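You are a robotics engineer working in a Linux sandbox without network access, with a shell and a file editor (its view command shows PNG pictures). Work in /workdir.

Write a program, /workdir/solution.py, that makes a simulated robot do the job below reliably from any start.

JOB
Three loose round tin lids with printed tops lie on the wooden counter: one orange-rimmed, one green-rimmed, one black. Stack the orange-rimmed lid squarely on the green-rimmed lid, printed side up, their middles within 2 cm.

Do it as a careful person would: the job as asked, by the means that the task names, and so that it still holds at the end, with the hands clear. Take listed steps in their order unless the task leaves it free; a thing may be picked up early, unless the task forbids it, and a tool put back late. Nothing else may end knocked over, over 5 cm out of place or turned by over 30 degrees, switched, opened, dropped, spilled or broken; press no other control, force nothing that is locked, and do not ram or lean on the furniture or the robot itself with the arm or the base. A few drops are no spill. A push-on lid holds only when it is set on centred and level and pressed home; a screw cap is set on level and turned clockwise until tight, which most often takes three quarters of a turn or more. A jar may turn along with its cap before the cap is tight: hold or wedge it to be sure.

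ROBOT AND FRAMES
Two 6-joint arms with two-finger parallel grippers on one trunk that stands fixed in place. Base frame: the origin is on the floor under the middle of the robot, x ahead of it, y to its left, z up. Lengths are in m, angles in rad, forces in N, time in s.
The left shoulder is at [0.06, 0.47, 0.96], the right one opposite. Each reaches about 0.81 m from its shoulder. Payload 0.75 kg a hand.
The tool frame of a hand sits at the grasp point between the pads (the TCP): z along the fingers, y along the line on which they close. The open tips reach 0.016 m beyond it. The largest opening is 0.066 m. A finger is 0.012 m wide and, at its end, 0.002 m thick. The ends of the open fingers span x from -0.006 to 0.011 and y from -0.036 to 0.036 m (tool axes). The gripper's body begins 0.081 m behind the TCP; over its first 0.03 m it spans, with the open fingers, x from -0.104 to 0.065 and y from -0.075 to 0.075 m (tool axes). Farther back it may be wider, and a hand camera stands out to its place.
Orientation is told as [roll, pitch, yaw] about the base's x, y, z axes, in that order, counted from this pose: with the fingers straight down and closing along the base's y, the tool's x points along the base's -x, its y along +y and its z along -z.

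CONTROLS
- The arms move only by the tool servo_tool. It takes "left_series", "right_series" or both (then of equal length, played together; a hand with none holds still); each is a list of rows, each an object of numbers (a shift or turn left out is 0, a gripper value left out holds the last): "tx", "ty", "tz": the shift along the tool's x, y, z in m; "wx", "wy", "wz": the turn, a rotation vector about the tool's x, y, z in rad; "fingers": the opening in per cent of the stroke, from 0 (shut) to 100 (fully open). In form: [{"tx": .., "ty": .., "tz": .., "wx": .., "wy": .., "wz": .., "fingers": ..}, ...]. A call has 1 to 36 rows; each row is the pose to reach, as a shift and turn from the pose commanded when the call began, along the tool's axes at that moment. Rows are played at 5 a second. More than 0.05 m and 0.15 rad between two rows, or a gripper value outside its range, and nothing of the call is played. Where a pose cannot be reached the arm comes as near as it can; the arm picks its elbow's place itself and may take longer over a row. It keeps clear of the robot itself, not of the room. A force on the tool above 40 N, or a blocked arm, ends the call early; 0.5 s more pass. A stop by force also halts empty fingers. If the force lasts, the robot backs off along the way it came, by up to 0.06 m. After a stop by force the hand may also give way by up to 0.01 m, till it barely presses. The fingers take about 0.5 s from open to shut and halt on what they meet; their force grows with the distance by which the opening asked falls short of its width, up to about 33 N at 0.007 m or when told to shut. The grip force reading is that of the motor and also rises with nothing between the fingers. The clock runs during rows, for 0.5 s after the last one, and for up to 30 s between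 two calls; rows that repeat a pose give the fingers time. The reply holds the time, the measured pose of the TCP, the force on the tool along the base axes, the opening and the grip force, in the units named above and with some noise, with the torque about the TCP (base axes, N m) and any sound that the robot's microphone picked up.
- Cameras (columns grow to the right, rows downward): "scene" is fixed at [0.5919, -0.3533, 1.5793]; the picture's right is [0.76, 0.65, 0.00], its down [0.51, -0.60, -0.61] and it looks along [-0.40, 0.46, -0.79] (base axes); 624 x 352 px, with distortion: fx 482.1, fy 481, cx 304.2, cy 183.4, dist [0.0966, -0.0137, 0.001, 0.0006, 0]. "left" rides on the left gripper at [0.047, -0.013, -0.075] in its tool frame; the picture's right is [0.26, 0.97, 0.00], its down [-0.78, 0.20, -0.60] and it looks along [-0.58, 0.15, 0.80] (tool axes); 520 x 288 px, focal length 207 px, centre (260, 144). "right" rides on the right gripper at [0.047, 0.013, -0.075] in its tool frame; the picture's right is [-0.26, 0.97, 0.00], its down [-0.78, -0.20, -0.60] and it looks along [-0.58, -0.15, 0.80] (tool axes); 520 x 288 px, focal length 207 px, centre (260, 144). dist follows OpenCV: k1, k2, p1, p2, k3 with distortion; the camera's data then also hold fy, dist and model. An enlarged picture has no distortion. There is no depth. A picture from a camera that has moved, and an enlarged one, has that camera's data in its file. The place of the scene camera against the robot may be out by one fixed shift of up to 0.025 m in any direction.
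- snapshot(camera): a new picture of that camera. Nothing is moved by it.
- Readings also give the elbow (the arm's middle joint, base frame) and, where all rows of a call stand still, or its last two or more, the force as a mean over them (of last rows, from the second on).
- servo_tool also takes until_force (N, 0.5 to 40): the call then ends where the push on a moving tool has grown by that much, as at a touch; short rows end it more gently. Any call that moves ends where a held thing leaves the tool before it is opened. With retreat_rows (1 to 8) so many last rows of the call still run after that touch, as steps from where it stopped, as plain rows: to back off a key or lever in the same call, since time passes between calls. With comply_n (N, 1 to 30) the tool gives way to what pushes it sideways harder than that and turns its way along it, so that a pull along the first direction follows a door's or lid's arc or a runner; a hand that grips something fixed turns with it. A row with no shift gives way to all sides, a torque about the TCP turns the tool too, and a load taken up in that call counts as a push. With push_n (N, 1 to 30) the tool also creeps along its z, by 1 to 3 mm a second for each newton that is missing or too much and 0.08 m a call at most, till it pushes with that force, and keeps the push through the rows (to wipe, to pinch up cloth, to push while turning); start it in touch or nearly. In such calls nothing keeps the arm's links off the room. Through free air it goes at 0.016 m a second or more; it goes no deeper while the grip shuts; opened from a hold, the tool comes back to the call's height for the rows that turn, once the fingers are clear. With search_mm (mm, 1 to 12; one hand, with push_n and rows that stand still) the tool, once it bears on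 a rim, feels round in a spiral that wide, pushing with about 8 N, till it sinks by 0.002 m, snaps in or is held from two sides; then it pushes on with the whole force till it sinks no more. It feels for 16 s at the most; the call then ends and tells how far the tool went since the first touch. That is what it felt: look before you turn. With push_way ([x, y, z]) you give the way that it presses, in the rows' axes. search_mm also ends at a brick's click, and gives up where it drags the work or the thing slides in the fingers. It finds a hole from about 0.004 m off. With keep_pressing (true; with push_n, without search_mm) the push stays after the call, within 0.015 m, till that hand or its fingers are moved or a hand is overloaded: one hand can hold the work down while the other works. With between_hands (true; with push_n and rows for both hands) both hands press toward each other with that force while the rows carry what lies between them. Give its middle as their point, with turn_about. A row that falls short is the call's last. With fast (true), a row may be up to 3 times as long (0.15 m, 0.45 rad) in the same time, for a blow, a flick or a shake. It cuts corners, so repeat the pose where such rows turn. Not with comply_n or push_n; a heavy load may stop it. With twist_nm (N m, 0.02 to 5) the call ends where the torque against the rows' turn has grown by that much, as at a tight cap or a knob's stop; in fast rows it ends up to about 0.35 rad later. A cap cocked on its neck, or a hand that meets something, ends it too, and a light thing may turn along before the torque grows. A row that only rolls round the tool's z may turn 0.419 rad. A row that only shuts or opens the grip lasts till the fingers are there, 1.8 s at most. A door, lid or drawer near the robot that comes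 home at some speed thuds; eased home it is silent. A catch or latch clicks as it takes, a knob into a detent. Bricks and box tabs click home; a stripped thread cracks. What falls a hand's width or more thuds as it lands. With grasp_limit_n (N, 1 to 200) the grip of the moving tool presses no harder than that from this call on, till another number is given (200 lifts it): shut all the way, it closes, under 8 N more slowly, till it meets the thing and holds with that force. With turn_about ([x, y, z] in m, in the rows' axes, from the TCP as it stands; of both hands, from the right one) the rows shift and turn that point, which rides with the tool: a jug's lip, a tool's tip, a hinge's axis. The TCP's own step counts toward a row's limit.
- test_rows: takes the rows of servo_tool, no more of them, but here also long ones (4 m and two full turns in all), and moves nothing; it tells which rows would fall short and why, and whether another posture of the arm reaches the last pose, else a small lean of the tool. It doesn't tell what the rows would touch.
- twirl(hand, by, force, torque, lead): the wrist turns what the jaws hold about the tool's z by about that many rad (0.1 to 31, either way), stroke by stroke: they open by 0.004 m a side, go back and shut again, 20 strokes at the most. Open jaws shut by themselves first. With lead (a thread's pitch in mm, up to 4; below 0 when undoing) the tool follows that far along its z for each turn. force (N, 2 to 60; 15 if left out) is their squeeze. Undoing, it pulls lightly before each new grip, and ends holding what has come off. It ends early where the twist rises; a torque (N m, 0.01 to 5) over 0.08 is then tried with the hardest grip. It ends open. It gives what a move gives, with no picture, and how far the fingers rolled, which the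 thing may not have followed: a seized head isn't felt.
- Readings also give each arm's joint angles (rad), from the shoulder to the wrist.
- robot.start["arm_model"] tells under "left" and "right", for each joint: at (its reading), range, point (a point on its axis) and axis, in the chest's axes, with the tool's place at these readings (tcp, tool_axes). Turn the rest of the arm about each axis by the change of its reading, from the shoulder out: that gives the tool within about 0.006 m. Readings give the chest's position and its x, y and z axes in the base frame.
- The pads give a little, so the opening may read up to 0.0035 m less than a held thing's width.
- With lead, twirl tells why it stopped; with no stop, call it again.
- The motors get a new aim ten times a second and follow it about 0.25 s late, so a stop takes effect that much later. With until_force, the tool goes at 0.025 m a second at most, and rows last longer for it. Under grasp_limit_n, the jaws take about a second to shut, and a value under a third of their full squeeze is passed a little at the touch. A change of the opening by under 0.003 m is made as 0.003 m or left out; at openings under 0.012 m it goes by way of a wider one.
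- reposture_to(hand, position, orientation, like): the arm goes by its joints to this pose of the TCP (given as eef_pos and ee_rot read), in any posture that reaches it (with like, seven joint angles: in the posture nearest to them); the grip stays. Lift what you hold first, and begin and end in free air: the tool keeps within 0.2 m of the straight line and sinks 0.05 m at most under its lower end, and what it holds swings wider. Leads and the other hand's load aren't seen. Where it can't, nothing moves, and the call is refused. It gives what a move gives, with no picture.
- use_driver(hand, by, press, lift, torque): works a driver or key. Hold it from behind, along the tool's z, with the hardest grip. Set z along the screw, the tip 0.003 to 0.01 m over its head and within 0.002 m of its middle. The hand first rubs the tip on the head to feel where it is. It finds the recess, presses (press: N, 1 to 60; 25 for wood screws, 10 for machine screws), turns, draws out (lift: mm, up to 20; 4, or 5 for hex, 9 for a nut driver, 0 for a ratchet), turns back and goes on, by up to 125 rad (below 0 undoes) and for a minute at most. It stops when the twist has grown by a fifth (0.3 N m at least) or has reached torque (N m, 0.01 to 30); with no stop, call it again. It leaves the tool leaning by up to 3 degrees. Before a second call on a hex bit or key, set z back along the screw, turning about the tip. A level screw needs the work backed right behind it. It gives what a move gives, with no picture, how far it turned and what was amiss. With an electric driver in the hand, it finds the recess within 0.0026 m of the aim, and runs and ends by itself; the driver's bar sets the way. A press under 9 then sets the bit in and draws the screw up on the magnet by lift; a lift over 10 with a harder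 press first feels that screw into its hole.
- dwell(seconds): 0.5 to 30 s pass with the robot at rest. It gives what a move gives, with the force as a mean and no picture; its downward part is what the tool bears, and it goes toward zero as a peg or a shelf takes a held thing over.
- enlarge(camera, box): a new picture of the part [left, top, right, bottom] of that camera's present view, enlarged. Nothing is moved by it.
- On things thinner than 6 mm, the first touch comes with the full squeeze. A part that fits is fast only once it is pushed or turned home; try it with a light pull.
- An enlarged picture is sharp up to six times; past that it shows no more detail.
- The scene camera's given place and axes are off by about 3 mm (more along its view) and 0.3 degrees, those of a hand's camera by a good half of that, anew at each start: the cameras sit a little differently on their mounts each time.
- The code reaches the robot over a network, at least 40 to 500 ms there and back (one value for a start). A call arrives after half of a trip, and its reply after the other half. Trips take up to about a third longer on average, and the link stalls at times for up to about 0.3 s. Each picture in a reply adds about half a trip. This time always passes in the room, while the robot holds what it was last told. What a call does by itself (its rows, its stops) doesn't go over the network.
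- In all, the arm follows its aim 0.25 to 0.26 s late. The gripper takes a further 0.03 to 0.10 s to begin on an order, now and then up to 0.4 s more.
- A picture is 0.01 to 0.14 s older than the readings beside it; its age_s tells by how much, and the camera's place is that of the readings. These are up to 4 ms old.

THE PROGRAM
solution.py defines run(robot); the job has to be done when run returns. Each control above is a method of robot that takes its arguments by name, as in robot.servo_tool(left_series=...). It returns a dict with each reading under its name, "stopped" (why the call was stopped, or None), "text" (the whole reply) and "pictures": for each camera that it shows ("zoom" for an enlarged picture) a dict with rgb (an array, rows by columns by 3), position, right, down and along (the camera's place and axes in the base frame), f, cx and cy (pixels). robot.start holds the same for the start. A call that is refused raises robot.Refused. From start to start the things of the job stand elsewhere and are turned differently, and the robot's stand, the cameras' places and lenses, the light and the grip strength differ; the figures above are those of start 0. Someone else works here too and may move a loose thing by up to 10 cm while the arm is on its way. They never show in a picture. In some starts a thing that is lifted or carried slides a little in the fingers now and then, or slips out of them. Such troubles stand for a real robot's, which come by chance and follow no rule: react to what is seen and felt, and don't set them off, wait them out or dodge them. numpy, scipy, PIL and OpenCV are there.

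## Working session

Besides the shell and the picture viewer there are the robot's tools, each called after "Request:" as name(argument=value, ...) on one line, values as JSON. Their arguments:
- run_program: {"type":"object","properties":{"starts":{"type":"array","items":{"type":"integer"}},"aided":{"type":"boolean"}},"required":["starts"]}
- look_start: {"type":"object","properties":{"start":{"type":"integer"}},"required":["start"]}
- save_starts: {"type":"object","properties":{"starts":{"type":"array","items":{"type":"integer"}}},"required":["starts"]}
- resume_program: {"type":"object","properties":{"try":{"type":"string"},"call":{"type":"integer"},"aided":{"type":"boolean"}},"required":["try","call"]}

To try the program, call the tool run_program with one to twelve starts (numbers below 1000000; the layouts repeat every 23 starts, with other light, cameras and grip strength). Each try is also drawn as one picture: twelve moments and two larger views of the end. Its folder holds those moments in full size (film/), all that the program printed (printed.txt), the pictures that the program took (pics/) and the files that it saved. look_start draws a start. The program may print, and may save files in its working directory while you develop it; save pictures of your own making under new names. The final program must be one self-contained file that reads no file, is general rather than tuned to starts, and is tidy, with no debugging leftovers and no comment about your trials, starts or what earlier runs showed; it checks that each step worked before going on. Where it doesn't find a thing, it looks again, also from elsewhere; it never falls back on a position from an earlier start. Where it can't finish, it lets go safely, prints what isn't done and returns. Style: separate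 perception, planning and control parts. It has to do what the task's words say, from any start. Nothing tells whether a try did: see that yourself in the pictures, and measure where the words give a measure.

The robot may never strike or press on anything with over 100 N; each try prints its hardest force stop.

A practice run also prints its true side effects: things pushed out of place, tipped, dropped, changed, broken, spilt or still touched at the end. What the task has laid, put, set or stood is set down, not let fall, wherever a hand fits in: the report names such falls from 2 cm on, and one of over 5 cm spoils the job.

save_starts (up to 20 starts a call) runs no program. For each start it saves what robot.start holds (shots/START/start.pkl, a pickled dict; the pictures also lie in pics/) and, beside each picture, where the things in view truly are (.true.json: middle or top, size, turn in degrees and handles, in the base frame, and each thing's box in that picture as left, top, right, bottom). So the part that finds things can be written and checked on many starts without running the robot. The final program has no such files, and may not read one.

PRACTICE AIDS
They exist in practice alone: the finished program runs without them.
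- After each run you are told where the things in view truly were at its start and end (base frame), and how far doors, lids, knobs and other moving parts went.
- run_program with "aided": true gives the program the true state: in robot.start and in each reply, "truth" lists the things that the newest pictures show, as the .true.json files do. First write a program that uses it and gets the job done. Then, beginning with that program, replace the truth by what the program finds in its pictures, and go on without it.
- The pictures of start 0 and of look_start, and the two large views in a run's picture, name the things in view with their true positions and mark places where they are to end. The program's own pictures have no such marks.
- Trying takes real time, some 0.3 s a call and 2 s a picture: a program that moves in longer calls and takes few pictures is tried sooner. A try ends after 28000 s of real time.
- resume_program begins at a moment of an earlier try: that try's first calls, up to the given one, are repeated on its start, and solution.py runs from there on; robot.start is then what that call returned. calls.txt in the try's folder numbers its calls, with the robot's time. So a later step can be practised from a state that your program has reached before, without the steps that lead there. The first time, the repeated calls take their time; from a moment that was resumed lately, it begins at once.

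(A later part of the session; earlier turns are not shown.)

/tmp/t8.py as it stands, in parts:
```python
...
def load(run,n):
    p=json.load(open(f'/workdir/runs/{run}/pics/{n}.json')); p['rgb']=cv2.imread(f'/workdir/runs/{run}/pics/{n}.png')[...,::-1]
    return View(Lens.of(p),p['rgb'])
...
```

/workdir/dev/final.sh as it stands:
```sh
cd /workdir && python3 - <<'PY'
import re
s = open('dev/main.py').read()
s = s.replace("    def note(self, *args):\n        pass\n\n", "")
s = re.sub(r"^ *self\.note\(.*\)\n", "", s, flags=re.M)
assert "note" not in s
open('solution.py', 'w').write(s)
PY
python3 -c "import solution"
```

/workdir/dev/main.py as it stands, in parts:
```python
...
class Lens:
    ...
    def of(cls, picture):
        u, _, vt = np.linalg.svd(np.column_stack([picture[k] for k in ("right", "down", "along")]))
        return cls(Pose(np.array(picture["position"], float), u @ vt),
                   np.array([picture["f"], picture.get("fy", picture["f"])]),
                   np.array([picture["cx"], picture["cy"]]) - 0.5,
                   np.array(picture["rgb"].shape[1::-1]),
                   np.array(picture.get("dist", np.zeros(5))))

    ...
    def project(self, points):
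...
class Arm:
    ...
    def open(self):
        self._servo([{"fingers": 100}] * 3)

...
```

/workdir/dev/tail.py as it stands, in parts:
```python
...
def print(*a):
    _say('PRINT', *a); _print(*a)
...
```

```bash
cd /workdir; cat dev/mk.sh; cat dev/tail.py; cat dev/stress.py 2>/dev/null | head -150; ls dev; ls runs/020_start1013 | head; ls runs/020_start1013/pics | head -5;  ls runs/020_start1013/pics | wc -l
```

```text
cd /workdir; cat dev/main.py dev/tail.py dev/stress.py > solution.py; echo "_run = lambda robot: _stress(robot, $1)" >> solution.py; python3 -c "import solution"


# ---- development logging ----
import pickle as _pk
np.set_printoptions(precision=1, suppress=True, linewidth=200)
_LOG = []; _OUT = []; _J = []
def _say(*a): _OUT.append(' '.join(str(x) for x in a))
def _mm(x): return np.round(np.array(x) * 1000, 1) if isinstance(x, (np.ndarray, tuple, float)) else x
Job.note = lambda self, *a: _say('  NOTE', *[_mm(x) for x in a])
_g = Arm._glide
def _glide(self, goal, speed):
    a = self.reading.position; q0 = self.joints.copy(); l0 = self.aim - q0; w0 = self.ways.copy()
    _g(self, goal, speed)
    _J.append((self.side, q0, self.joints.copy(), self.chain.solve(goal, q0), l0, self.aim - self.joints, w0, self.ways.copy(), speed))
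    _say('   glide', self.side[0], 'by', _mm(goal.position - a), 'miss', _mm(self.reading.position - goal.position), 'deg', np.degrees(rotvec_of(self.reading.rotation @ goal.rotation.T)), 'F', self._F)
Arm._glide = _glide
_t = Arm._take_reply
def _take(self, r):
    _t(self, r); self._F = r[self.side + '_force']
    if r.get('stopped'): _say('STOPPED', r['stopped'])
    if getattr(self, '_w', None) is None or abs(self._w - self.opening) > 0.0007: _say('   width', self.side[0], self.opening, r[self.side + '_grip_force'], 't', r['t'])
    self._w = self.opening
Arm._take_reply = _take
_m = measure_lid
def measure_lid(view, colour, guess, *a, **k):
    r = _m(view, colour, guess, *a, **k)
    _LOG.append((view.lens.__dict__ | {'pose': view.lens.pose.__dict__}, view.smooth.astype(np.uint8), view.free.copy(), colour, guess.__dict__, a, k, r and r.__dict__))
    _say('   measure', len(_LOG) - 1, colour, r and (f'top {_mm(r.top)} d {_mm(r.top - guess.top)} tilt {np.degrees(r.normal[:2])} sup {r.support:.2f}'))
    return r
_f = fit_mount_shift
def fit_mount_shift(*a):
    r = _f(*a); _say('   mount', _mm(r)); return r
_p = plan_grip
def plan_grip(ch, s, t, f, **k):
    r = _p(ch, s, t, f, **k); _say('  PLAN', 'L' if ch.shoulder[1] > 0 else 'R', round(np.degrees(r.grip.heading - ch.heading_to(s.top))), round(np.degrees(r.grip.lean)), f'stretch {ch.stretch(r.grip.pose(s)):.3f} over {r.overreach:.3f} cost {r.cost:.2f}', 'clutter', len(k.get('clutter', []))); return r
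_v = Camera.close_up
_TRUE = [None]
def _truth(r):
    if r.get('truth'):
        now = [(t['centre'], t['yaw'], t['tilt']) for t in r['truth'] if t['name'] == 'tin lid']
        if now != _TRUE[0]: _say('   TRUE t', r.get('t'), now)
        _TRUE[0] = now
class _Spy:
    def __init__(self, robot): self._r = robot; _truth(robot.start)
    def __getattr__(self, name):
        f = getattr(self._r, name)
        if name not in ('servo_tool', 'enlarge', 'snapshot'): return f
        def g(**k):
            r = f(**k); _truth(r)
            if r.get('stopped') or 'thud' in r['text'] or 'sound' in r['text'].lower(): _say('   TEXT', repr(r['text'][:600]))
            return r
        return g
_print = print
def print(*a):
    _say('PRINT', *a); _print(*a)
_run = run
def run(robot):
    try:
        _run(_Spy(robot))
    finally:
        open('trace.txt', 'w').write('\n'.join(_OUT) + '\n')
        _pk.dump(_LOG, open('log.pkl', 'wb')); _pk.dump(_J, open('joints.pkl', 'wb'))

# ---- stress scenarios (development only) ----
import zlib as _z
_SWAP = [False]; _TRAY = [-1.0]
def _c(colour): return {"orange": "green", "green": "orange"}[colour] if _SWAP[0] else colour
_m2, _lc = measure_lid, lid_candidates
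def measure_lid(view, colour, *a, **k):
    c, was = _c(colour), _SWAP[0]; _SWAP[0] = False
    try: return _m2(view, c, *a, **k)
    finally: _SWAP[0] = was
def lid_candidates(view, colour, *a, **k): return _lc(view, _c(colour), *a, **k)
def _swap(job):
    _SWAP[0] = not _SWAP[0]
    job.lids = {"orange": job.lids["green"], "green": job.lids["orange"]}
def _relocate(job, colour, place, on_top=False):
    """place(lids) -> xy"""
    n = len(_OUT)
    if colour == "green": _swap(job)
    try:
        job.let_go(); job.find_lost_lids(); job.survey()
        if job.choose_arm(): job.survey()
        xy = place(job.lids["orange"].top, job.lids["green"].top)
        other = job.lids["green"]
        target = Lid(np.r_[xy, other.top[2] - (0 if on_top else LID_HEIGHT)], UP)
        job.lids["green"] = target; job.choose_grip(); job.lids["green"] = other
        job.pick_up()
        job.carry(Lid(np.r_[xy, other.top[2]], UP), CARRY_GAP)
        job.carry(target, 0.008, FINE_SPEED, tolerance=0.002)
        job.set_down(target); job.let_go()
    finally:
        if colour == "green": _swap(job)
        _OUT[n:] = ['   setup' + l for l in _OUT[n:]]
def _free(rs, around, lo, hi, avoid, home):
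    for _ in range(500):
        xy = around[:2] + rs.uniform(lo, hi) * level_direction(rs.uniform(0, 6.283))[:2]
        rel = xy - home[0][:2]
        # the counter, in the layout's own axes
        ang = np.arctan2(*(home[0] - home[1])[1::-1]) - np.arctan2(0.08, 0.07)
        u, v = turn(-ang * UP)[:2, :2] @ rel
        if all(np.linalg.norm(xy - a[:2]) > 0.062 for a in avoid + [home[2]]) and -0.085 < u < 0.12 and -0.17 < v < 0.005 and xy[1] > _TRAY[0] + 0.15 + 0.03 + rs.uniform(0.008, 0.02):
            return xy
    raise Setback("no place")
def _stress(robot, kinds):
    rs = np.random.RandomState(_z.crc32(robot.start["pictures"]["scene"]["rgb"].tobytes()))
    job = Job(robot); res = []
    job.find_lost_lids(); job.choose_arm(); job.survey()
    o, g = job.lids["orange"].top, job.lids["green"].top
    for th in robot.start['truth'] + robot.snapshot(camera=job.side).get('truth', []):
        if th['name'] == 'customer tray' and abs(th['yaw']) < 1: _TRAY[0] = th['centre'][1] + g[1] - _TRUE[0][1][0][1]
    _say('TRAY', _TRAY)
    ang = np.arctan2(*(o - g)[1::-1]) - np.arctan2(0.08, 0.07)
    home = [o, g, o + turn(ang * UP) @ [0.08, -0.12, 0]]
    def apart():
        if np.linalg.norm((job.lids["orange"].top - job.lids["green"].top)[:2]) < 0.07:
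            _relocate(job, "orange", lambda o, g: _free(rs, g, 0.08, 0.12, [g], home))
    def once(name, hook):
        orig = getattr(job, name)
        def f(*a, **k):
            if hook(*a, **k) is not False: delattr(job, name)
            return orig(*a, **k)
        setattr(job, name, f)
    for kind in kinds:
        info = ""
        try:
            if kind in ("half", "near", "off"):
                d = {"half": rs.uniform(0.028, 0.056), "near": rs.uniform(0.061, 0.068), "off": rs.uniform(0.008, 0.026)}[kind]
                def place(o, g):
                    return _free(rs, g, d, d, [], home)
                _relocate(job, "orange", place, on_top=kind != "near"); info = f"d {d:.3f}"
            elif kind in ("move_o", "move_g"):
                apart(); job.survey(); colour = {"o": "orange", "g": "green"}[kind[-1]]; old = job.lids[colour]
                _relocate(job, colour, lambda o, g: _free(rs, o, 0.02, 0.1, [g], home))
                def stale(*a, **k): job.lids[colour] = old
                once("pick_up", stale); info = f"stale {_mm(old.top)} now {_mm(job.lids[colour].top)}"
            elif kind == "drop":
                apart(); share = rs.uniform(0, 1.0); info = f"share {share:.2f}"
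                def drop(*a, **k):
                    mid = Lid(job.lids["green"].top + (1 - share) * (job.lids["orange"].top - job.lids["green"].top) * [1, 1, 0], UP)
                    job.carry(mid, CARRY_GAP); job.arm.open(); job.arm.shut()
                once("set_on_green", drop)
            elif kind == "far":
                apart()
                def place(o, g):
                    sh = job.arm.chain.shoulder; h = job.arm.chain.heading_to(home[0]) + rs.uniform(-0.03, 0.03) - 0.05 * (job.side == "left")
                    return (sh + rs.uniform(0.70, 0.745) * level_direction(h))[:2]
                _relocate(job, "orange", place)
            elif kind == "block":
                sgn = 1 if job.side == "right" else -1
                _relocate(job, "orange", lambda o, g: (g + 0.062 * level_direction(job.arm.chain.heading_to(g) + sgn * np.pi / 2))[:2])
                def straight(*a, **k): job.grip = Grip(job.arm.chain.heading_to(job.lids["green"].top), max(job.grip.lean, LEANS[0]))
                once("pick_up", straight)
            elif kind == "press":
                apart()
                def deep(*a, **k):
                    globals()["TIP_HEIGHT"] = -0.008
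                    once("let_go", lambda: globals().__setitem__("TIP_HEIGHT", 0.002))
                once("pick_up", deep)
            elif kind == "stale_stack":
                job.run(); job.lids["green"] = replace(job.lids["green"], top=job.lids["green"].top + [0.05, -0.08, 0])
            elif kind == "by_black":
                apart(); d = rs.uniform(0.0625, 0.066)
                _relocate(job, "orange", lambda o, g: _free(rs, home[2], d, d, [g], home)); info = f"d {d:.3f}"
            elif kind == "on_black":
                apart(); job.survey()
                _relocate(job, "orange", lambda o, g: home[2][:2], on_top=True)
            elif kind == "blind":
                apart(); job.lids = {}; job.lost = {"orange", "green"}; job.scene.search = lambda *a, **k: None
                for c in job.cameras.values(): c.levelled = False; c.arm.tilt_error = np.eye(3)
        except Setback as e:
            _say("SETUP FAILED", kind, e); job.let_go(); continue
        _say("=== SCENARIO", kind, info, "TRUE", _TRUE[0] and _TRUE[0][:2]); n = len(_OUT); start = _TRUE[0]
        job.failures = []
        job.run()
        job.scene.__dict__.pop("search", None); job.scene.whole()
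        end = _TRUE[0]
        _say("=== RESULT", kind, info, "from", _mm(np.subtract(start[0][0], start[1][0])), "tilt", start[0][2], "to", _mm(np.subtract(end[0][0], end[1][0])), "green moved", _mm(np.subtract(end[1][0], start[1][0]))[:2], "|", [l.replace('Setback: ','')[6:40] for l in _OUT[n:] if l.startswith("PRINT")])
_print = lambda *a: None
aug_make.py
bench.py
bench_make.py
blk.py
cmp.py
conv.py
conv2.py
exp.py
exp1.py
exp2.py
exp_grip.py
final.sh
final_v4.py
gcol.py
idx.py
jj.py
jj2.py
jj3.py
kin.py
main.py
main_v1.py
main_v2.py
main_v3.py
main_v4.py
main_v5.py
mk.sh
ocol.py
perc.py
polar.py
ref.py
scene_check.py
show.py
stats.py
stats2.py
stress.py
sum.sh
tail.py
three.py
two.py
calls.txt
film
film.png
joints.pkl
log.pkl
pics
printed.txt
solution.py
trace.txt
000_left.json
000_left.png
000_right.json
000_right.png
000_scene.json
624
```

View /workdir/runs/020_start1013/film.png

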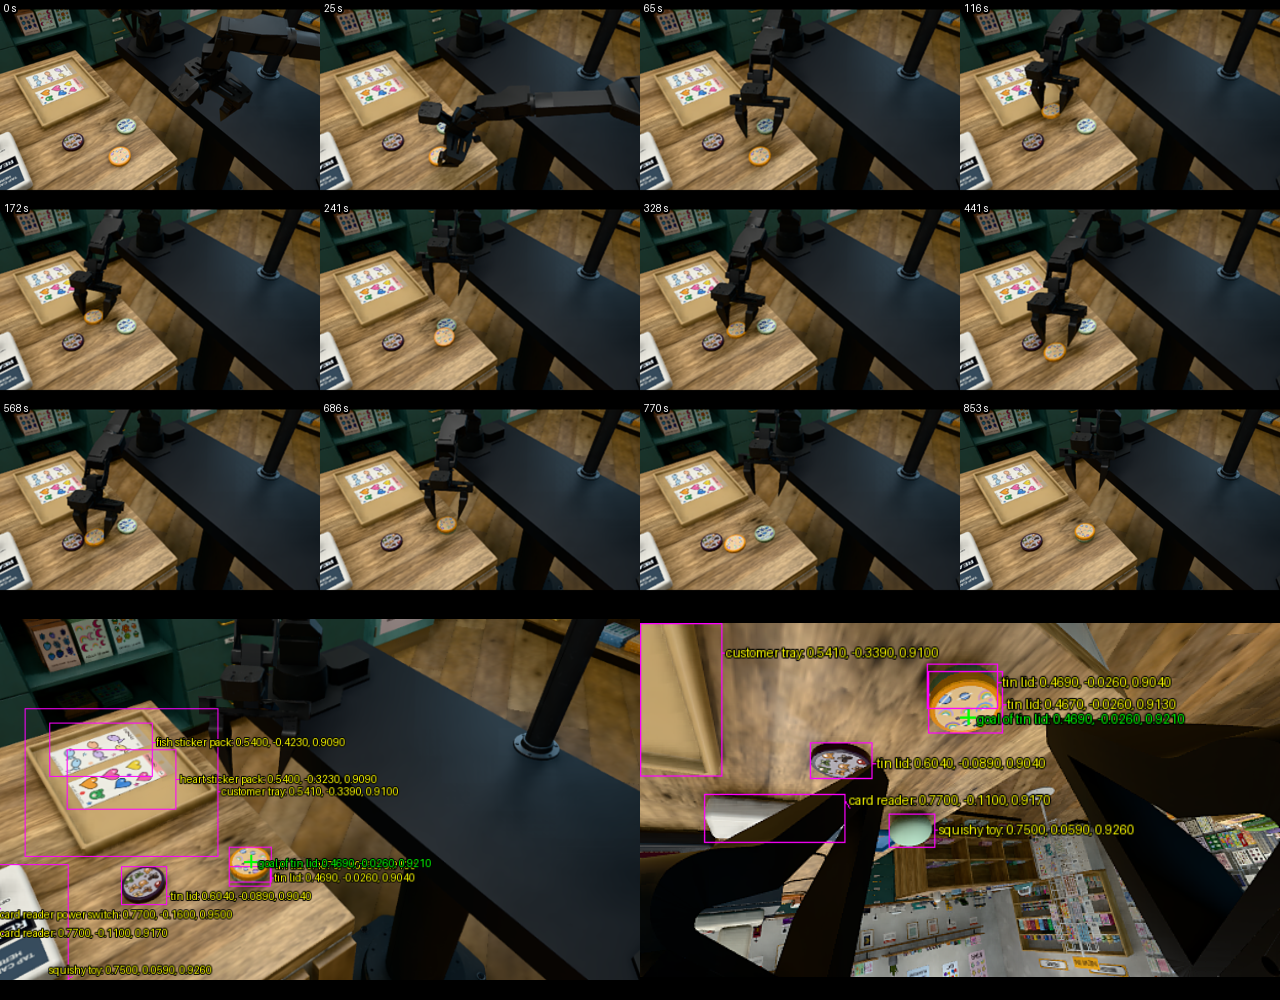

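```bash
cd /workdir; R=runs/020_start1013; ls $R/pics | grep scene.png | tr '\n' ' '; echo; grep -nE "SCENARIO|RESULT|TRAY|PLAN" $R/trace.txt | cut -c1-170 | head -30; ls $R/film; python3 - <<'EOF'
import cv2,glob,numpy as np
R='/workdir/runs/020_start1013'
fs=sorted(glob.glob(R+'/pics/*_scene.png'))
a=cv2.imread(fs[0],0).astype(np.float32); t=a[125:160,70:150]
for f in fs:
    b=cv2.imread(f,0).astype(np.float32); r=cv2.matchTemplate(b[110:175,55:165],t,cv2.TM_CCOEFF_NORMED); _,m,_,l=cv2.minMaxLoc(r); print(f[-13:],round(m,2),l[0]-15,l[1]-15)
EOF
```

```text
000_scene.png 001_scene.png 004_scene.png 087_scene.png 181_scene.png 257_scene.png 358_scene.png 452_scene.png 536_scene.png 599_scene.png 737_scene.png 
7:  PLAN L 0 30 stretch 0.907 over 0.000 cost 0.81 clutter 0
8:  PLAN R 0 33 stretch 0.958 over 0.000 cost 0.89 clutter 0
15:TRAY [np.float64(-0.3386489374064682)]
16:=== SCENARIO press  TRUE [([0.52, 0.033, 0.904], 0.0, 0), ([0.45, -0.047, 0.904], 0.0, 0)]
22:  PLAN L 0 30 stretch 0.916 over 0.000 cost 0.81 clutter 0
23:  PLAN R 0 33 stretch 0.946 over 0.000 cost 0.86 clutter 0
27:  PLAN L 0 30 stretch 0.912 over 0.000 cost 0.81 clutter 31
57:  PLAN L -30 30 stretch 0.942 over 0.000 cost 1.28 clutter 0
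58:  PLAN R 0 33 stretch 0.945 over 0.000 cost 0.86 clutter 0
70:  PLAN R 0 36 stretch 0.946 over 0.000 cost 0.91 clutter 0
112:=== RESULT press  from [70. 80.  0.] tilt 0 to [-1.  0.  9.] green moved [0. 0.] | ['the fingers did not get beside the', 'Done: the orange lid lies squarely']
117:   setup  PLAN L 0 30 stretch 0.931 over 0.000 cost 0.81 clutter 0
118:   setup  PLAN R 0 30 stretch 0.815 over 0.000 cost 0.77 clutter 0
122:   setup  PLAN R 0 30 stretch 0.814 over 0.000 cost 0.77 clutter 44
159:=== SCENARIO blind  TRUE [([0.511, -0.14, 0.904], -14.0, 0), ([0.45, -0.047, 0.904], 0.0, 0)]
168:  PLAN L 0 51 stretch 0.995 over 0.005 cost 1.51 clutter 0
169:  PLAN R 0 30 stretch 0.776 over 0.000 cost 0.77 clutter 0
177:  PLAN L 0 51 stretch 0.992 over 0.002 cost 1.48 clutter 0
178:  PLAN R 0 30 stretch 0.782 over 0.000 cost 0.77 clutter 0
182:  PLAN R 0 30 stretch 0.785 over 0.000 cost 0.77 clutter 6
242:=== RESULT blind  from [ 61. -93.   0.] tilt 0 to [-3. -4.  9.] green moved [-1.  0.] | ['Done: the orange lid lies squarely']
258:   setup  PLAN L 0 30 stretch 0.934 over 0.000 cost 0.81 clutter 0
259:   setup  PLAN R 0 30 stretch 0.807 over 0.000 cost 0.77 clutter 0
263:   setup  PLAN R 0 30 stretch 0.806 over 0.000 cost 0.79 clutter 46
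298:=== SCENARIO half d 0.048 TRUE [([0.478, -0.013, 0.91], -19.0, 11), ([0.449, -0.048, 0.904], -3.0, 0)]
303:  PLAN L 0 30 stretch 0.910 over 0.000 cost 0.81 clutter 0
304:  PLAN R 0 30 stretch 0.949 over 0.000 cost 0.81 clutter 0
308:  PLAN R 0 30 stretch 0.949 over 0.000 cost 0.81 clutter 136
350:=== RESULT half d 0.048 from [29. 35.  6.] tilt 11 to [1. 0. 9.] green moved [0. 1.] | ['Done: the orange lid lies squarely']
355:   setup  PLAN L 0 30 stretch 0.933 over 0.000 cost 0.81 clutter 0
00_0s.png
01_25s.png
02_65s.png
03_116s.png
04_172s.png
05_241s.png
06_328s.png
07_441s.png
08_568s.png
09_686s.png
10_770s.png
11_853s.png
000_scene.png 1.0 0 0
001_scene.png 1.0 0 0
004_scene.png 1.0 0 0
087_scene.png 1.0 0 0
181_scene.png 0.97 -2 -2
257_scene.png 0.97 -2 -2
358_scene.png 0.97 -2 -2
452_scene.png 0.97 -2 -2
536_scene.png 0.97 -2 -2
599_scene.png 0.97 -2 -2
737_scene.png 0.97 -2 -2
```

```bash
cd /workdir; R=runs/020_start1013; sed -n 140,242p $R/trace.txt | cut -c1-190; ls $R/pics | grep png | sed -n 35,85p | tr '\n' ' '
```

```text
   setup   TRUE t 112.0 [([0.449, -0.048, 0.931], -2.0, 0), ([0.45, -0.047, 0.904], 0.0, 0), ([0.6, -0.087, 0.904], 0.0, 0)]
   setup   glide r by [2.4 2.9 4.1] miss [-1.9 -1.4 -1.4] deg [-0.3  0.2 -0.1] F [-9.2, -10.7, -3.3]
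   setup   measure 37 orange top [449.1 -47.6 933.2] d [-0.5 -2.7 -1.5] tilt [0.1 0.2] sup 0.93
   setup   TRUE t 115.8 [([0.513, -0.139, 0.935], -12.0, 1), ([0.45, -0.047, 0.904], 0.0, 0), ([0.6, -0.087, 0.904], 0.0, 0)]
   setup   glide r by [ 61.8 -92.4   1.4] miss [1.8 2.7 2.8] deg [ 0.6 -0.   0.2] F [11.4, 8.4, -3.4]
   setup   TRUE t 118.3 [([0.513, -0.142, 0.915], -15.0, 0), ([0.45, -0.047, 0.904], 0.0, 0), ([0.6, -0.087, 0.904], 0.0, 0)]
   setup   glide r by [ -1.8  -2.7 -23.8] miss [ 2.1 -0.7  3.7] deg [ 0.2 -0.3 -0.3] F [4.2, 1.5, 6.2]
   setup   TRUE t 119.5 [([0.51, -0.141, 0.912], -15.0, 0), ([0.45, -0.047, 0.904], 0.0, 0), ([0.6, -0.087, 0.904], 0.0, 0)]
   setup   glide r by [-2.1  0.7 -3.7] miss [-0.6  0.7  0.8] deg [ 0.1 -0.1 -0. ] F [1.8, 0.3, 6.3]
   setup   TRUE t 121.3 [([0.511, -0.139, 0.906], -14.0, 1), ([0.45, -0.047, 0.904], 0.0, 0), ([0.6, -0.087, 0.904], 0.0, 0)]
   setup   glide r by [  0.6  -0.7 -10.3] miss [0.1 2.4 4.1] deg [ 0.5 -0.7  0.4] F [1.4, 1.8, 8.7]
   setup   TRUE t 122.5 [([0.511, -0.14, 0.905], -14.0, 0), ([0.45, -0.047, 0.904], 0.0, 0), ([0.6, -0.087, 0.904], 0.0, 0)]
   setup   glide r by [-0.1 -2.4 -4.1] miss [-0.3  2.   3.7] deg [-0.  -0.4  0.6] F [-11.6, -7.1, 4.0]
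   setup  NOTE down [-0.2  2.   2.2]
   setup   TRUE t 124.2 [([0.511, -0.14, 0.904], -14.0, 0), ([0.45, -0.047, 0.904], 0.0, 0), ([0.6, -0.087, 0.904], 0.0, 0)]
   setup   width r 0.066 0.1 t 124.2
   setup   glide r by [-6.5 -4.7 20. ] miss [  1.5  -5.4 -11.9] deg [-0.4  1.4 -1.1] F [11.7, 10.0, -4.1]
   setup   glide r by [-1.5  5.4 11.9] miss [-0.9 -0.2  0.7] deg [-0.4 -0.   0.2] F [4.8, 3.6, -5.4]
   setup   glide r by [-48.4 -35.4  75. ] miss [-0.4 -0.1  2. ] deg [ 0.5 -0.4 -0.1] F [10.8, 8.0, -0.9]
=== SCENARIO blind  TRUE [([0.511, -0.14, 0.904], -14.0, 0), ([0.45, -0.047, 0.904], 0.0, 0)]
   glide l by [ 1.6  0.5 -2.7] miss [-1.2  1.9  3.8] deg [-0.3 -0.7  0.2] F [-0.5, -2.0, 4.2]
   TRUE t 137.9 [([0.511, -0.14, 0.904], -14.0, 0), ([0.45, -0.047, 0.904], 0.0, 0)]
   glide r by [-173.2 -221.4  122.8] miss [ 0.  -1.8  0.4] deg [ 0.4  0.1 -0.3] F [1.2, 1.2, -8.4]
   TRUE t 141.9 [([0.511, -0.14, 0.904], -14.0, 0), ([0.45, -0.047, 0.904], 0.0, 0), ([0.6, -0.087, 0.904], 0.0, 0)]
   glide l by [  78.2 -228.4  -23.8] miss [-0.7 -3.  -6.7] deg [ 0.7  0.3 -0. ] F [-10.7, 11.7, -9.4]
   measure 38 orange top [ 523.2 -137.7  905.1] d [ 15.2 -21.7 -16.9] tilt [-3.8 -2.1] sup 0.98
   measure 39 orange top [ 523.4 -137.9  904.9] d [ 0.1 -0.2 -0.2] tilt [-3.8 -2. ] sup 0.98
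   measure 40 green top [449.3 -51.7 904.4] d [-2.7  2.3  1.4] tilt [0. 0.] sup 0.97
  PLAN L 0 51 stretch 0.995 over 0.005 cost 1.51 clutter 0
  PLAN R 0 30 stretch 0.776 over 0.000 cost 0.77 clutter 0
   TRUE t 153.4 [([0.511, -0.14, 0.904], -14.0, 0), ([0.45, -0.047, 0.904], 0.0, 0)]
   glide l by [-76.3 229.5  26.7] miss [0.8 1.3 2.7] deg [-0.4  0.1  0.2] F [10.7, -5.8, 6.6]
   TRUE t 158.4 [([0.511, -0.14, 0.904], -14.0, 0), ([0.45, -0.047, 0.904], 0.0, 0), ([0.6, -0.087, 0.904], 0.0, 0)]
   glide r by [ 112.8  288.7 -124.5] miss [-4.3  3.8  0.3] deg [-0.4 -0.1  0.4] F [-8.7, -10.0, -2.1]
   measure 41 orange top [ 511.7 -142.9  907. ] d [2.3 2.2 1.8] tilt [-0.1  0.7] sup 0.96
   measure 42 green top [452.  -47.7 906.1] d [2.7 4.  1.6] tilt [ 0. -0.] sup 0.97
  NOTE survey [ 59.4 -93.9  -8.8]
  PLAN L 0 51 stretch 0.992 over 0.002 cost 1.48 clutter 0
  PLAN R 0 30 stretch 0.782 over 0.000 cost 0.77 clutter 0
   glide r by [ 55.8 -81.7   1.5] miss [-0.4  0.2 -0.5] deg [ 0.  -0.1  0.4] F [12.6, 9.3, 1.0]
   measure 43 orange top [ 512.  -140.3  907. ] d [0.6 1.3 0.7] tilt [ 0.2 -0. ] sup 0.98
  NOTE survey [ 60.4 -92.7  -7.9]
  PLAN R 0 30 stretch 0.785 over 0.000 cost 0.77 clutter 6
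   glide r by [1.4 0.9 1.4] miss [-0.9 -1.3 -0.6] deg [ 0.1 -0.2 -0.1] F [-11.8, -8.4, -5.5]
   glide r by [ 45.4  33.7 -54.4] miss [ 1.8 -0.3 -2.7] deg [-0.1  0.3 -0.3] F [-12.4, -8.4, -0.9]
   measure 44 orange top [ 511.4 -138.9  907. ] d [-1.   1.5 -0.2] tilt [-0.1 -0. ] sup 0.98
  NOTE approach [25. 45.] [-1.2  3.1  2.5]
   glide r by [  8.4  10.  -22.5] miss [0.3 1.8 1.6] deg [-0.1  0.4  0.1] F [-11.0, -9.2, 0.4]
   measure 45 orange top [ 511.1 -138.3  906.9] d [-0.2  0.6  0. ] tilt [0. 0.] sup 0.98
  NOTE approach [11. 20.] [-1.  -0.7 -1.6]
   glide r by [  4.4   2.4 -12.6] miss [0.1 0.2 1.2] deg [ 0.2 -0.4  0.1] F [3.8, 1.3, 6.1]
   measure 46 orange top [ 511.2 -138.2  906.9] d [ 0.1  0.1 -0. ] tilt [-0.2 -0.1] sup 0.97
  NOTE approach [5. 9.] [-0.3  0.  -1.3]
   glide r by [  3.9   2.8 -10.3] miss [-0.9 -0.4 -1.5] deg [-0.2  0.2 -0. ] F [-13.4, -10.6, 0.7]
   measure 47 orange top [ 511.2 -137.9  906.7] d [ 0.1  0.3 -0.2] tilt [0.1 0. ] sup 0.97
  NOTE approach [0. 0.] [1.3 0.  1.4]
   TRUE t 173.6 [([0.51, -0.139, 0.905], -14.0, 0), ([0.45, -0.047, 0.904], 0.0, 0), ([0.6, -0.087, 0.904], 0.0, 0)]
   width r 0.058 19.6 t 173.6
   TRUE t 175.6 [([0.507, -0.14, 0.929], -19.0, 0), ([0.45, -0.047, 0.904], 0.0, 0), ([0.6, -0.087, 0.904], 0.0, 0)]
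   width r 0.0569 18.9 t 175.6
   glide r by [ 0.   0.  28.4] miss [-2.8 -1.7 -3.4] deg [-0.1  0.5  0.3] F [-0.5, -0.6, -8.4]
   TRUE t None [([0.507, -0.14, 0.93], -19.0, 0), ([0.45, -0.047, 0.904], 0.0, 0), ([0.6, -0.087, 0.904], 0.0, 0)]
   measure 48 orange top [ 507.6 -139.   931.9] d [-0.9 -1.  -0.5] tilt [0.5 0. ] sup 0.91
   TRUE t 179.7 [([0.453, -0.05, 0.935], -9.0, 1), ([0.45, -0.047, 0.904], 0.0, 0), ([0.6, -0.087, 0.904], 0.0, 0)]
   glide r by [-55.4  90.9   3.1] miss [ 1.6 -1.9  2.6] deg [-0.5 -0.4 -0.3] F [-9.5, -11.6, -0.2]
   measure 49 orange top [453.4 -49.9 937.8] d [-0.3 -0.2  0.2] tilt [-0.2  0.6] sup 0.94
   measure 50 green top [450.1 -46.5 906.8] d [-1.9  1.2  0.7] tilt [-0.1  0.2] sup 0.97
  NOTE set 20.0 [ 3.3 -3.5  2. ] [ 7.5 -0.1 18.1] [-503.5   -1.9 -864. ]
   TRUE t 181.8 [([0.451, -0.044, 0.924], -8.0, 1), ([0.45, -0.047, 0.904], 0.0, 0), ([0.6, -0.087, 0.904], 0.0, 0)]
   glide r by [ -3.2   3.3 -14. ] miss [1.1 3.2 2. ] deg [ 0.4 -0.3  0.2] F [3.0, 2.4, 6.5]
   measure 51 orange top [451.3 -43.2 925.9] d [-0. -0.  0.] tilt [-0.3 -0.4] sup 0.96
   measure 52 green top [449.7 -46.1 906.5] d [-0.4  0.4 -0.3] tilt [0.2 0.2] sup 0.98
  NOTE set 8.0 [1.6 2.9 2.4] [ 7.5 -0.2 18. ] [-503.7   -1.8 -863.9]
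   TRUE t 183.0 [([0.45, -0.045, 0.922], -8.0, 0), ([0.45, -0.047, 0.904], 0.0, 0), ([0.6, -0.087, 0.904], 0.0, 0)]
   glide r by [-1.5 -2.8 -2.3] miss [0.7 1.6 0.8] deg [0.2 0.1 0.3] F [11.1, 13.7, -2.1]
   measure 53 orange top [450.4 -44.4 924.3] d [ 0.   0.1 -0. ] tilt [ 0.1 -0.3] sup 0.96
   measure 54 green top [449.5 -46.1 907. ] d [-0.3 -0.   0.4] tilt [0.2 0.1] sup 0.98
  NOTE set 8.0 [1.  1.8 0.4] [ 7.4 -0.1 18.1] [-502.7   -2.4 -864.5]
   TRUE t 185.2 [([0.446, -0.051, 0.913], -18.0, 0), ([0.449, -0.047, 0.904], -3.0, 0), ([0.6, -0.087, 0.904], 0.0, 0)]
   width r 0.0541 19.2 t 185.2
   glide r by [-1.  -1.7 -9.9] miss [-0.1 -1.   0.9] deg [ 0.5 -0.1 -0.2] F [3.7, 5.3, 10.0]
  NOTE down [-0.1 -0.9 -0.6]
   width r 0.066 0.1 t 187.4
   glide r by [-5.4 -5.9 20. ] miss [-0.5 -1.8 -4.9] deg [-0.9  0.4 -0.1] F [10.5, 11.0, -2.7]
   glide r by [0.5 1.8 4.9] miss [ 0.1 -0.6  1. ] deg [ 0.  -0.  -0.1] F [12.5, 13.8, -0.2]
   glide r by [-40.5 -44.3  75. ] miss [0.2 1.2 1.1] deg [ 0.4 -0.3 -0.1] F [11.6, 12.6, 0.0]
   glide r by [-8.4 -8.9 -4.6] miss [-0.3 -1.2 -0. ] deg [-0.2 -0.1  0.2] F [12.1, 12.2, 0.9]
   measure 55 orange top [448.5 -52.3 915.5] d [-1.  -6.2 -0.5] tilt [0.  0.2] sup 0.97
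   measure 56 green None
   measure 57 green None
   measure 58 green None
   measure 59 green None
   measure 60 green None
   glide r by [-0.9 -4.4  8.8] miss [ 1.4 -0.9 -1.2] deg [-0.2  0.1 -0. ] F [-0.5, 1.5, -8.4]
   measure 61 orange top [449.1 -52.1 915.8] d [ 0.5 -0.2  0. ] tilt [0. 0.] sup 0.96
   measure 62 green None
   measure 63 green None
   measure 64 green None
   measure 65 green None
   measure 66 green top [449.3 -50.9 909.6] d [0.1 1.2 2.8] tilt [-0.1  0. ] sup 0.97
  NOTE survey [-0.1 -1.2 -2.8]
PRINT Done: the orange lid lies squarely on the green one.
=== RESULT blind  from [ 61. -93.   0.] tilt 0 to [-3. -4.  9.] green moved [-1.  0.] | ['Done: the orange lid lies squarely']
074_zoom.png 076_zoom.png 085_zoom.png 086_zoom.png 087_scene.png 089_zoom.png 090_zoom.png 092_zoom.png 093_right.png 097_zoom.png 099_zoom.png 101_zoom.png 104_zoom.png 108_zoom.png 125_left.png 126_zoom.png 127_zoom.png 128_left.png 129_zoom.png 133_zoom.png 134_zoom.png 136_zoom.png 137_right.png 141_zoom.png 143_zoom.png 145_zoom.png 148_zoom.png 151_zoom.png 153_zoom.png 156_zoom.png 158_zoom.png 166_zoom.png 167_zoom.png 168_right.png 169_zoom.png 170_zoom.png 171_zoom.png 172_zoom.png 174_zoom.png 175_zoom.png 176_right.png 177_zoom.png 178_zoom.png 179_zoom.png 180_zoom.png 181_scene.png 183_zoom.png 184_zoom.png 185_right.png 186_zoom.png 187_zoom.png 
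```

```bash
cd /workdir; cat > /tmp/t10.py <<'EOF'
import sys,json; sys.path.insert(0,'/workdir/dev')
import numpy as np, cv2, main as M
R='/workdir/runs/020_start1013/pics/'
out=[]
for n in ('093_right','137_right','168_right'):
    p=json.load(open(R+n+'.json')); im=cv2.imread(R+n+'.png'); p['rgb']=im; L=M.Lens.of(p)
    xs=np.arange(0.40,0.68,0.0007); ys=np.arange(-0.26,0.0,0.0007)
    G=np.stack([*np.meshgrid(xs,ys,indexing='ij'),np.full((len(xs),len(ys)),0.908)],-1)
    px=L.project(G).astype(np.float32); f=cv2.remap(im,px,None,cv2.INTER_LINEAR)
    for y in (-0.18,-0.19): f[::4,int((y+0.26)/0.0007)]=(0,0,255)
    cv2.putText(f,n,(5,20),0,0.6,(255,255,0),2); out.append(f)
cv2.imwrite('/tmp/a.png',np.hstack(out))
EOF
python3 /tmp/t10.py
```

```text
(no output)
```

View /tmp/a.png

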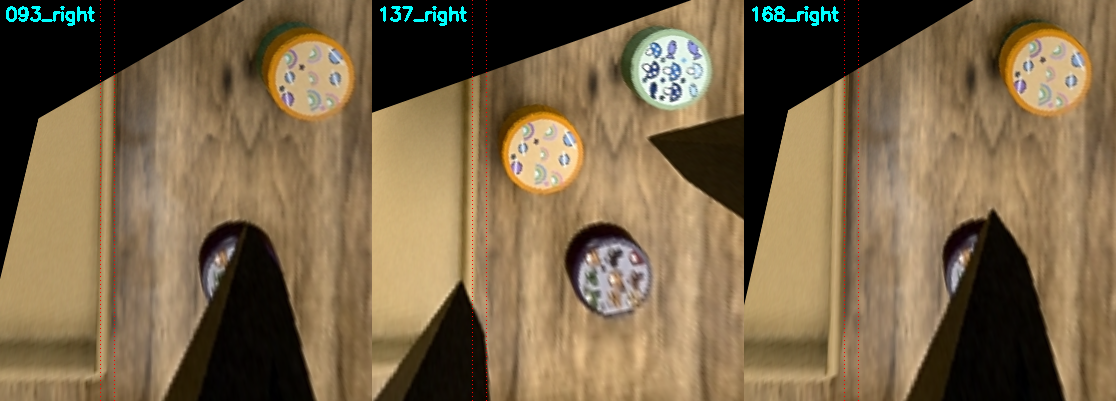

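```bash
cd /workdir; bash dev/final.sh; cp solution.py dev/final_v5.py; awk 'length>110' solution.py; wc -l solution.py; grep -nE "import|open\(|environ|truth|ATTEMPTS|note|pickle|print\(" solution.py; python3 -m pyflakes solution.py 2>&1 | head; diff <(cat dev/final_v4.py) solution.py | head -150
```

```text
1034 solution.py
7:from contextlib import suppress
8:from dataclasses import dataclass, field, replace
9:from itertools import product
11:import cv2
12:import numpy as np
13:from scipy.ndimage import gaussian_filter1d, map_coordinates
14:from scipy.spatial.transform import Rotation
299:def shows_print(view, lid):
390:            if colour == "green" or shows_print(view, lid):     # the green lid's print may be covered
695:ATTEMPTS = 8
778:    def open(self):
812:        for attempts_left in range(ATTEMPTS, -1, -1):
820:                    print("Done: the orange lid lies squarely on the green one.")
829:                print(f"Setback: {setback}.")
830:        print("Not done: the orange lid is not seen stacked squarely on the green one.")
1026:        arm.open()
python3.13: No module named pyflakes
116,118c116,118
< # Channel and sign of the outward step at the edge of the print, the edge of the top and the lid's outline.
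< EDGES = {"orange": (("hue", -1), ("light", -1), ("hue", 1)),
<          "green": (("green", 1), ("light", -1), ("hue", -1))}
---
> # The channels that step outward, with signed weights: at the edge of the print, of the top, of the whole lid.
> EDGES = {"orange": ({"hue": -1, "yellow": 0.1}, {"light": -0.5}, {"hue": 1, "yellow": -0.1}),
>          "green": ({"green": 1}, {"light": -0.5}, {"hue": -1})}
122c122
< LEAST_SUPPORT = {"orange": 0.52, "green": 0.65}     # gloss hides more of the orange lid's contours
---
> LEAST_SUPPORT = {"orange": 0.6, "green": 0.65}     # gloss hides more of the orange lid's contours
183c183
<                          "light": green / 2}
---
>                          "light": green}
207,208c207,208
<     def find_edges(self, image, pixels, normals, reach):
<         """Place and steepness of the best rise of the image along each normal."""
---
>     def find_edges(self, images, pixels, normals, reach):
>         """Place and steepness of the best rise in any of the images along each normal."""
210,211c210,212
<         profiles = self.sample(image, pixels[:, None] + steps[:, None] * normals[:, None])
<         slope = 2 * gaussian_filter1d(profiles, 1.2, axis=1, order=1, mode="nearest")
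---
>         lines = pixels[:, None] + steps[:, None] * normals[:, None]
>         profiles = np.array([self.sample(image, lines) for image in images])
>         slope = 2 * gaussian_filter1d(profiles, 1.2, order=1, mode="nearest").max(0)
248a250
>     cues = [[weight * view.channels[name] for name, weight in edge.items()] for edge in EDGES[colour]]
265,267c267,268
<         for part, (channel, sign) in zip(parts, EDGES[colour]):
<             found[part], steepness[part] = view.find_edges(
<                 sign * view.channels[channel], pixels[part], normals[part], reach)
---
>         for part, images in zip(parts, cues):
>             found[part], steepness[part] = view.find_edges(images, pixels[part], normals[part], reach)
275,277c276,281
<     if colour == "orange":      # its foot hardly stands out from its own shadow on the wood
<         visible &= model[:, 2] > -LID_HEIGHT / 2
<     confirmed = visible & usable & (np.abs(misses(x)) < max(0.8, 0.0004 * scale))
---
>     confirmed = usable & (np.abs(misses(x)) < max(0.8, 0.0004 * scale))
>     # On the far side the top's edge is also the outline, and counts once.
>     _, top, outline = parts
>     foot = model[outline, 2] < -LID_HEIGHT / 2
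>     confirmed[top] |= confirmed[outline] & ~foot
>     visible[outline] &= foot & (colour == "green")      # an orange foot is lost in its own shadow
279c283
<     return Lid(pose.position, pose.rotation[:, 2], confirmed.sum() / max(visible.sum(), 28))
---
>     return Lid(pose.position, pose.rotation[:, 2], confirmed[visible].sum() / max(visible.sum(), 28))
285,286c289,290
<     wall = CIRCLE[facing] * LID_RADIUS - LID_HEIGHT / 2 * UP
<     pixels = view.pixels_of(lid.pose.place(np.vstack([ring, wall])))
---
>     wall = [CIRCLE[facing] * LID_RADIUS - share * LID_HEIGHT * UP for share in (0.4, 0.75)]
>     pixels = view.pixels_of(lid.pose.place(np.vstack([ring, *wall])))
296c300
<     """Whether the lid's face has spots of other colours, which its underside lacks."""
---
>     """Whether the lid's face has spots of other colours or is dazzlingly pale; its underside is neither."""
298,299c302,304
<     hue = view.sample(view.channels["hue"], view.pixels_of(lid.pose.place(face)))
<     return len(hue) > 0 and np.percentile(hue, 98) > np.median(hue) + 0.07
---
>     pixels = view.pixels_of(lid.pose.place(face))
>     hue, level = view.sample(view.channels["hue"], pixels), view.sample(view.smooth[..., 1], pixels)
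>     return len(pixels) > 0 and (np.percentile(hue, 98) > np.median(hue) + 0.07 or np.median(level) > 235)
321c326
<         channel, sign = edge
---
>         channel, sign = next(iter(edge.items()))
387c392
<         if to_beat > 0.85:
---
>         if to_beat > 0.92:
409c414
<         found, steepness = view.find_edges(view.smooth[..., 1], pixels, normals, reach)
---
>         found, steepness = view.find_edges([view.smooth[..., 1]], pixels, normals, reach)
```

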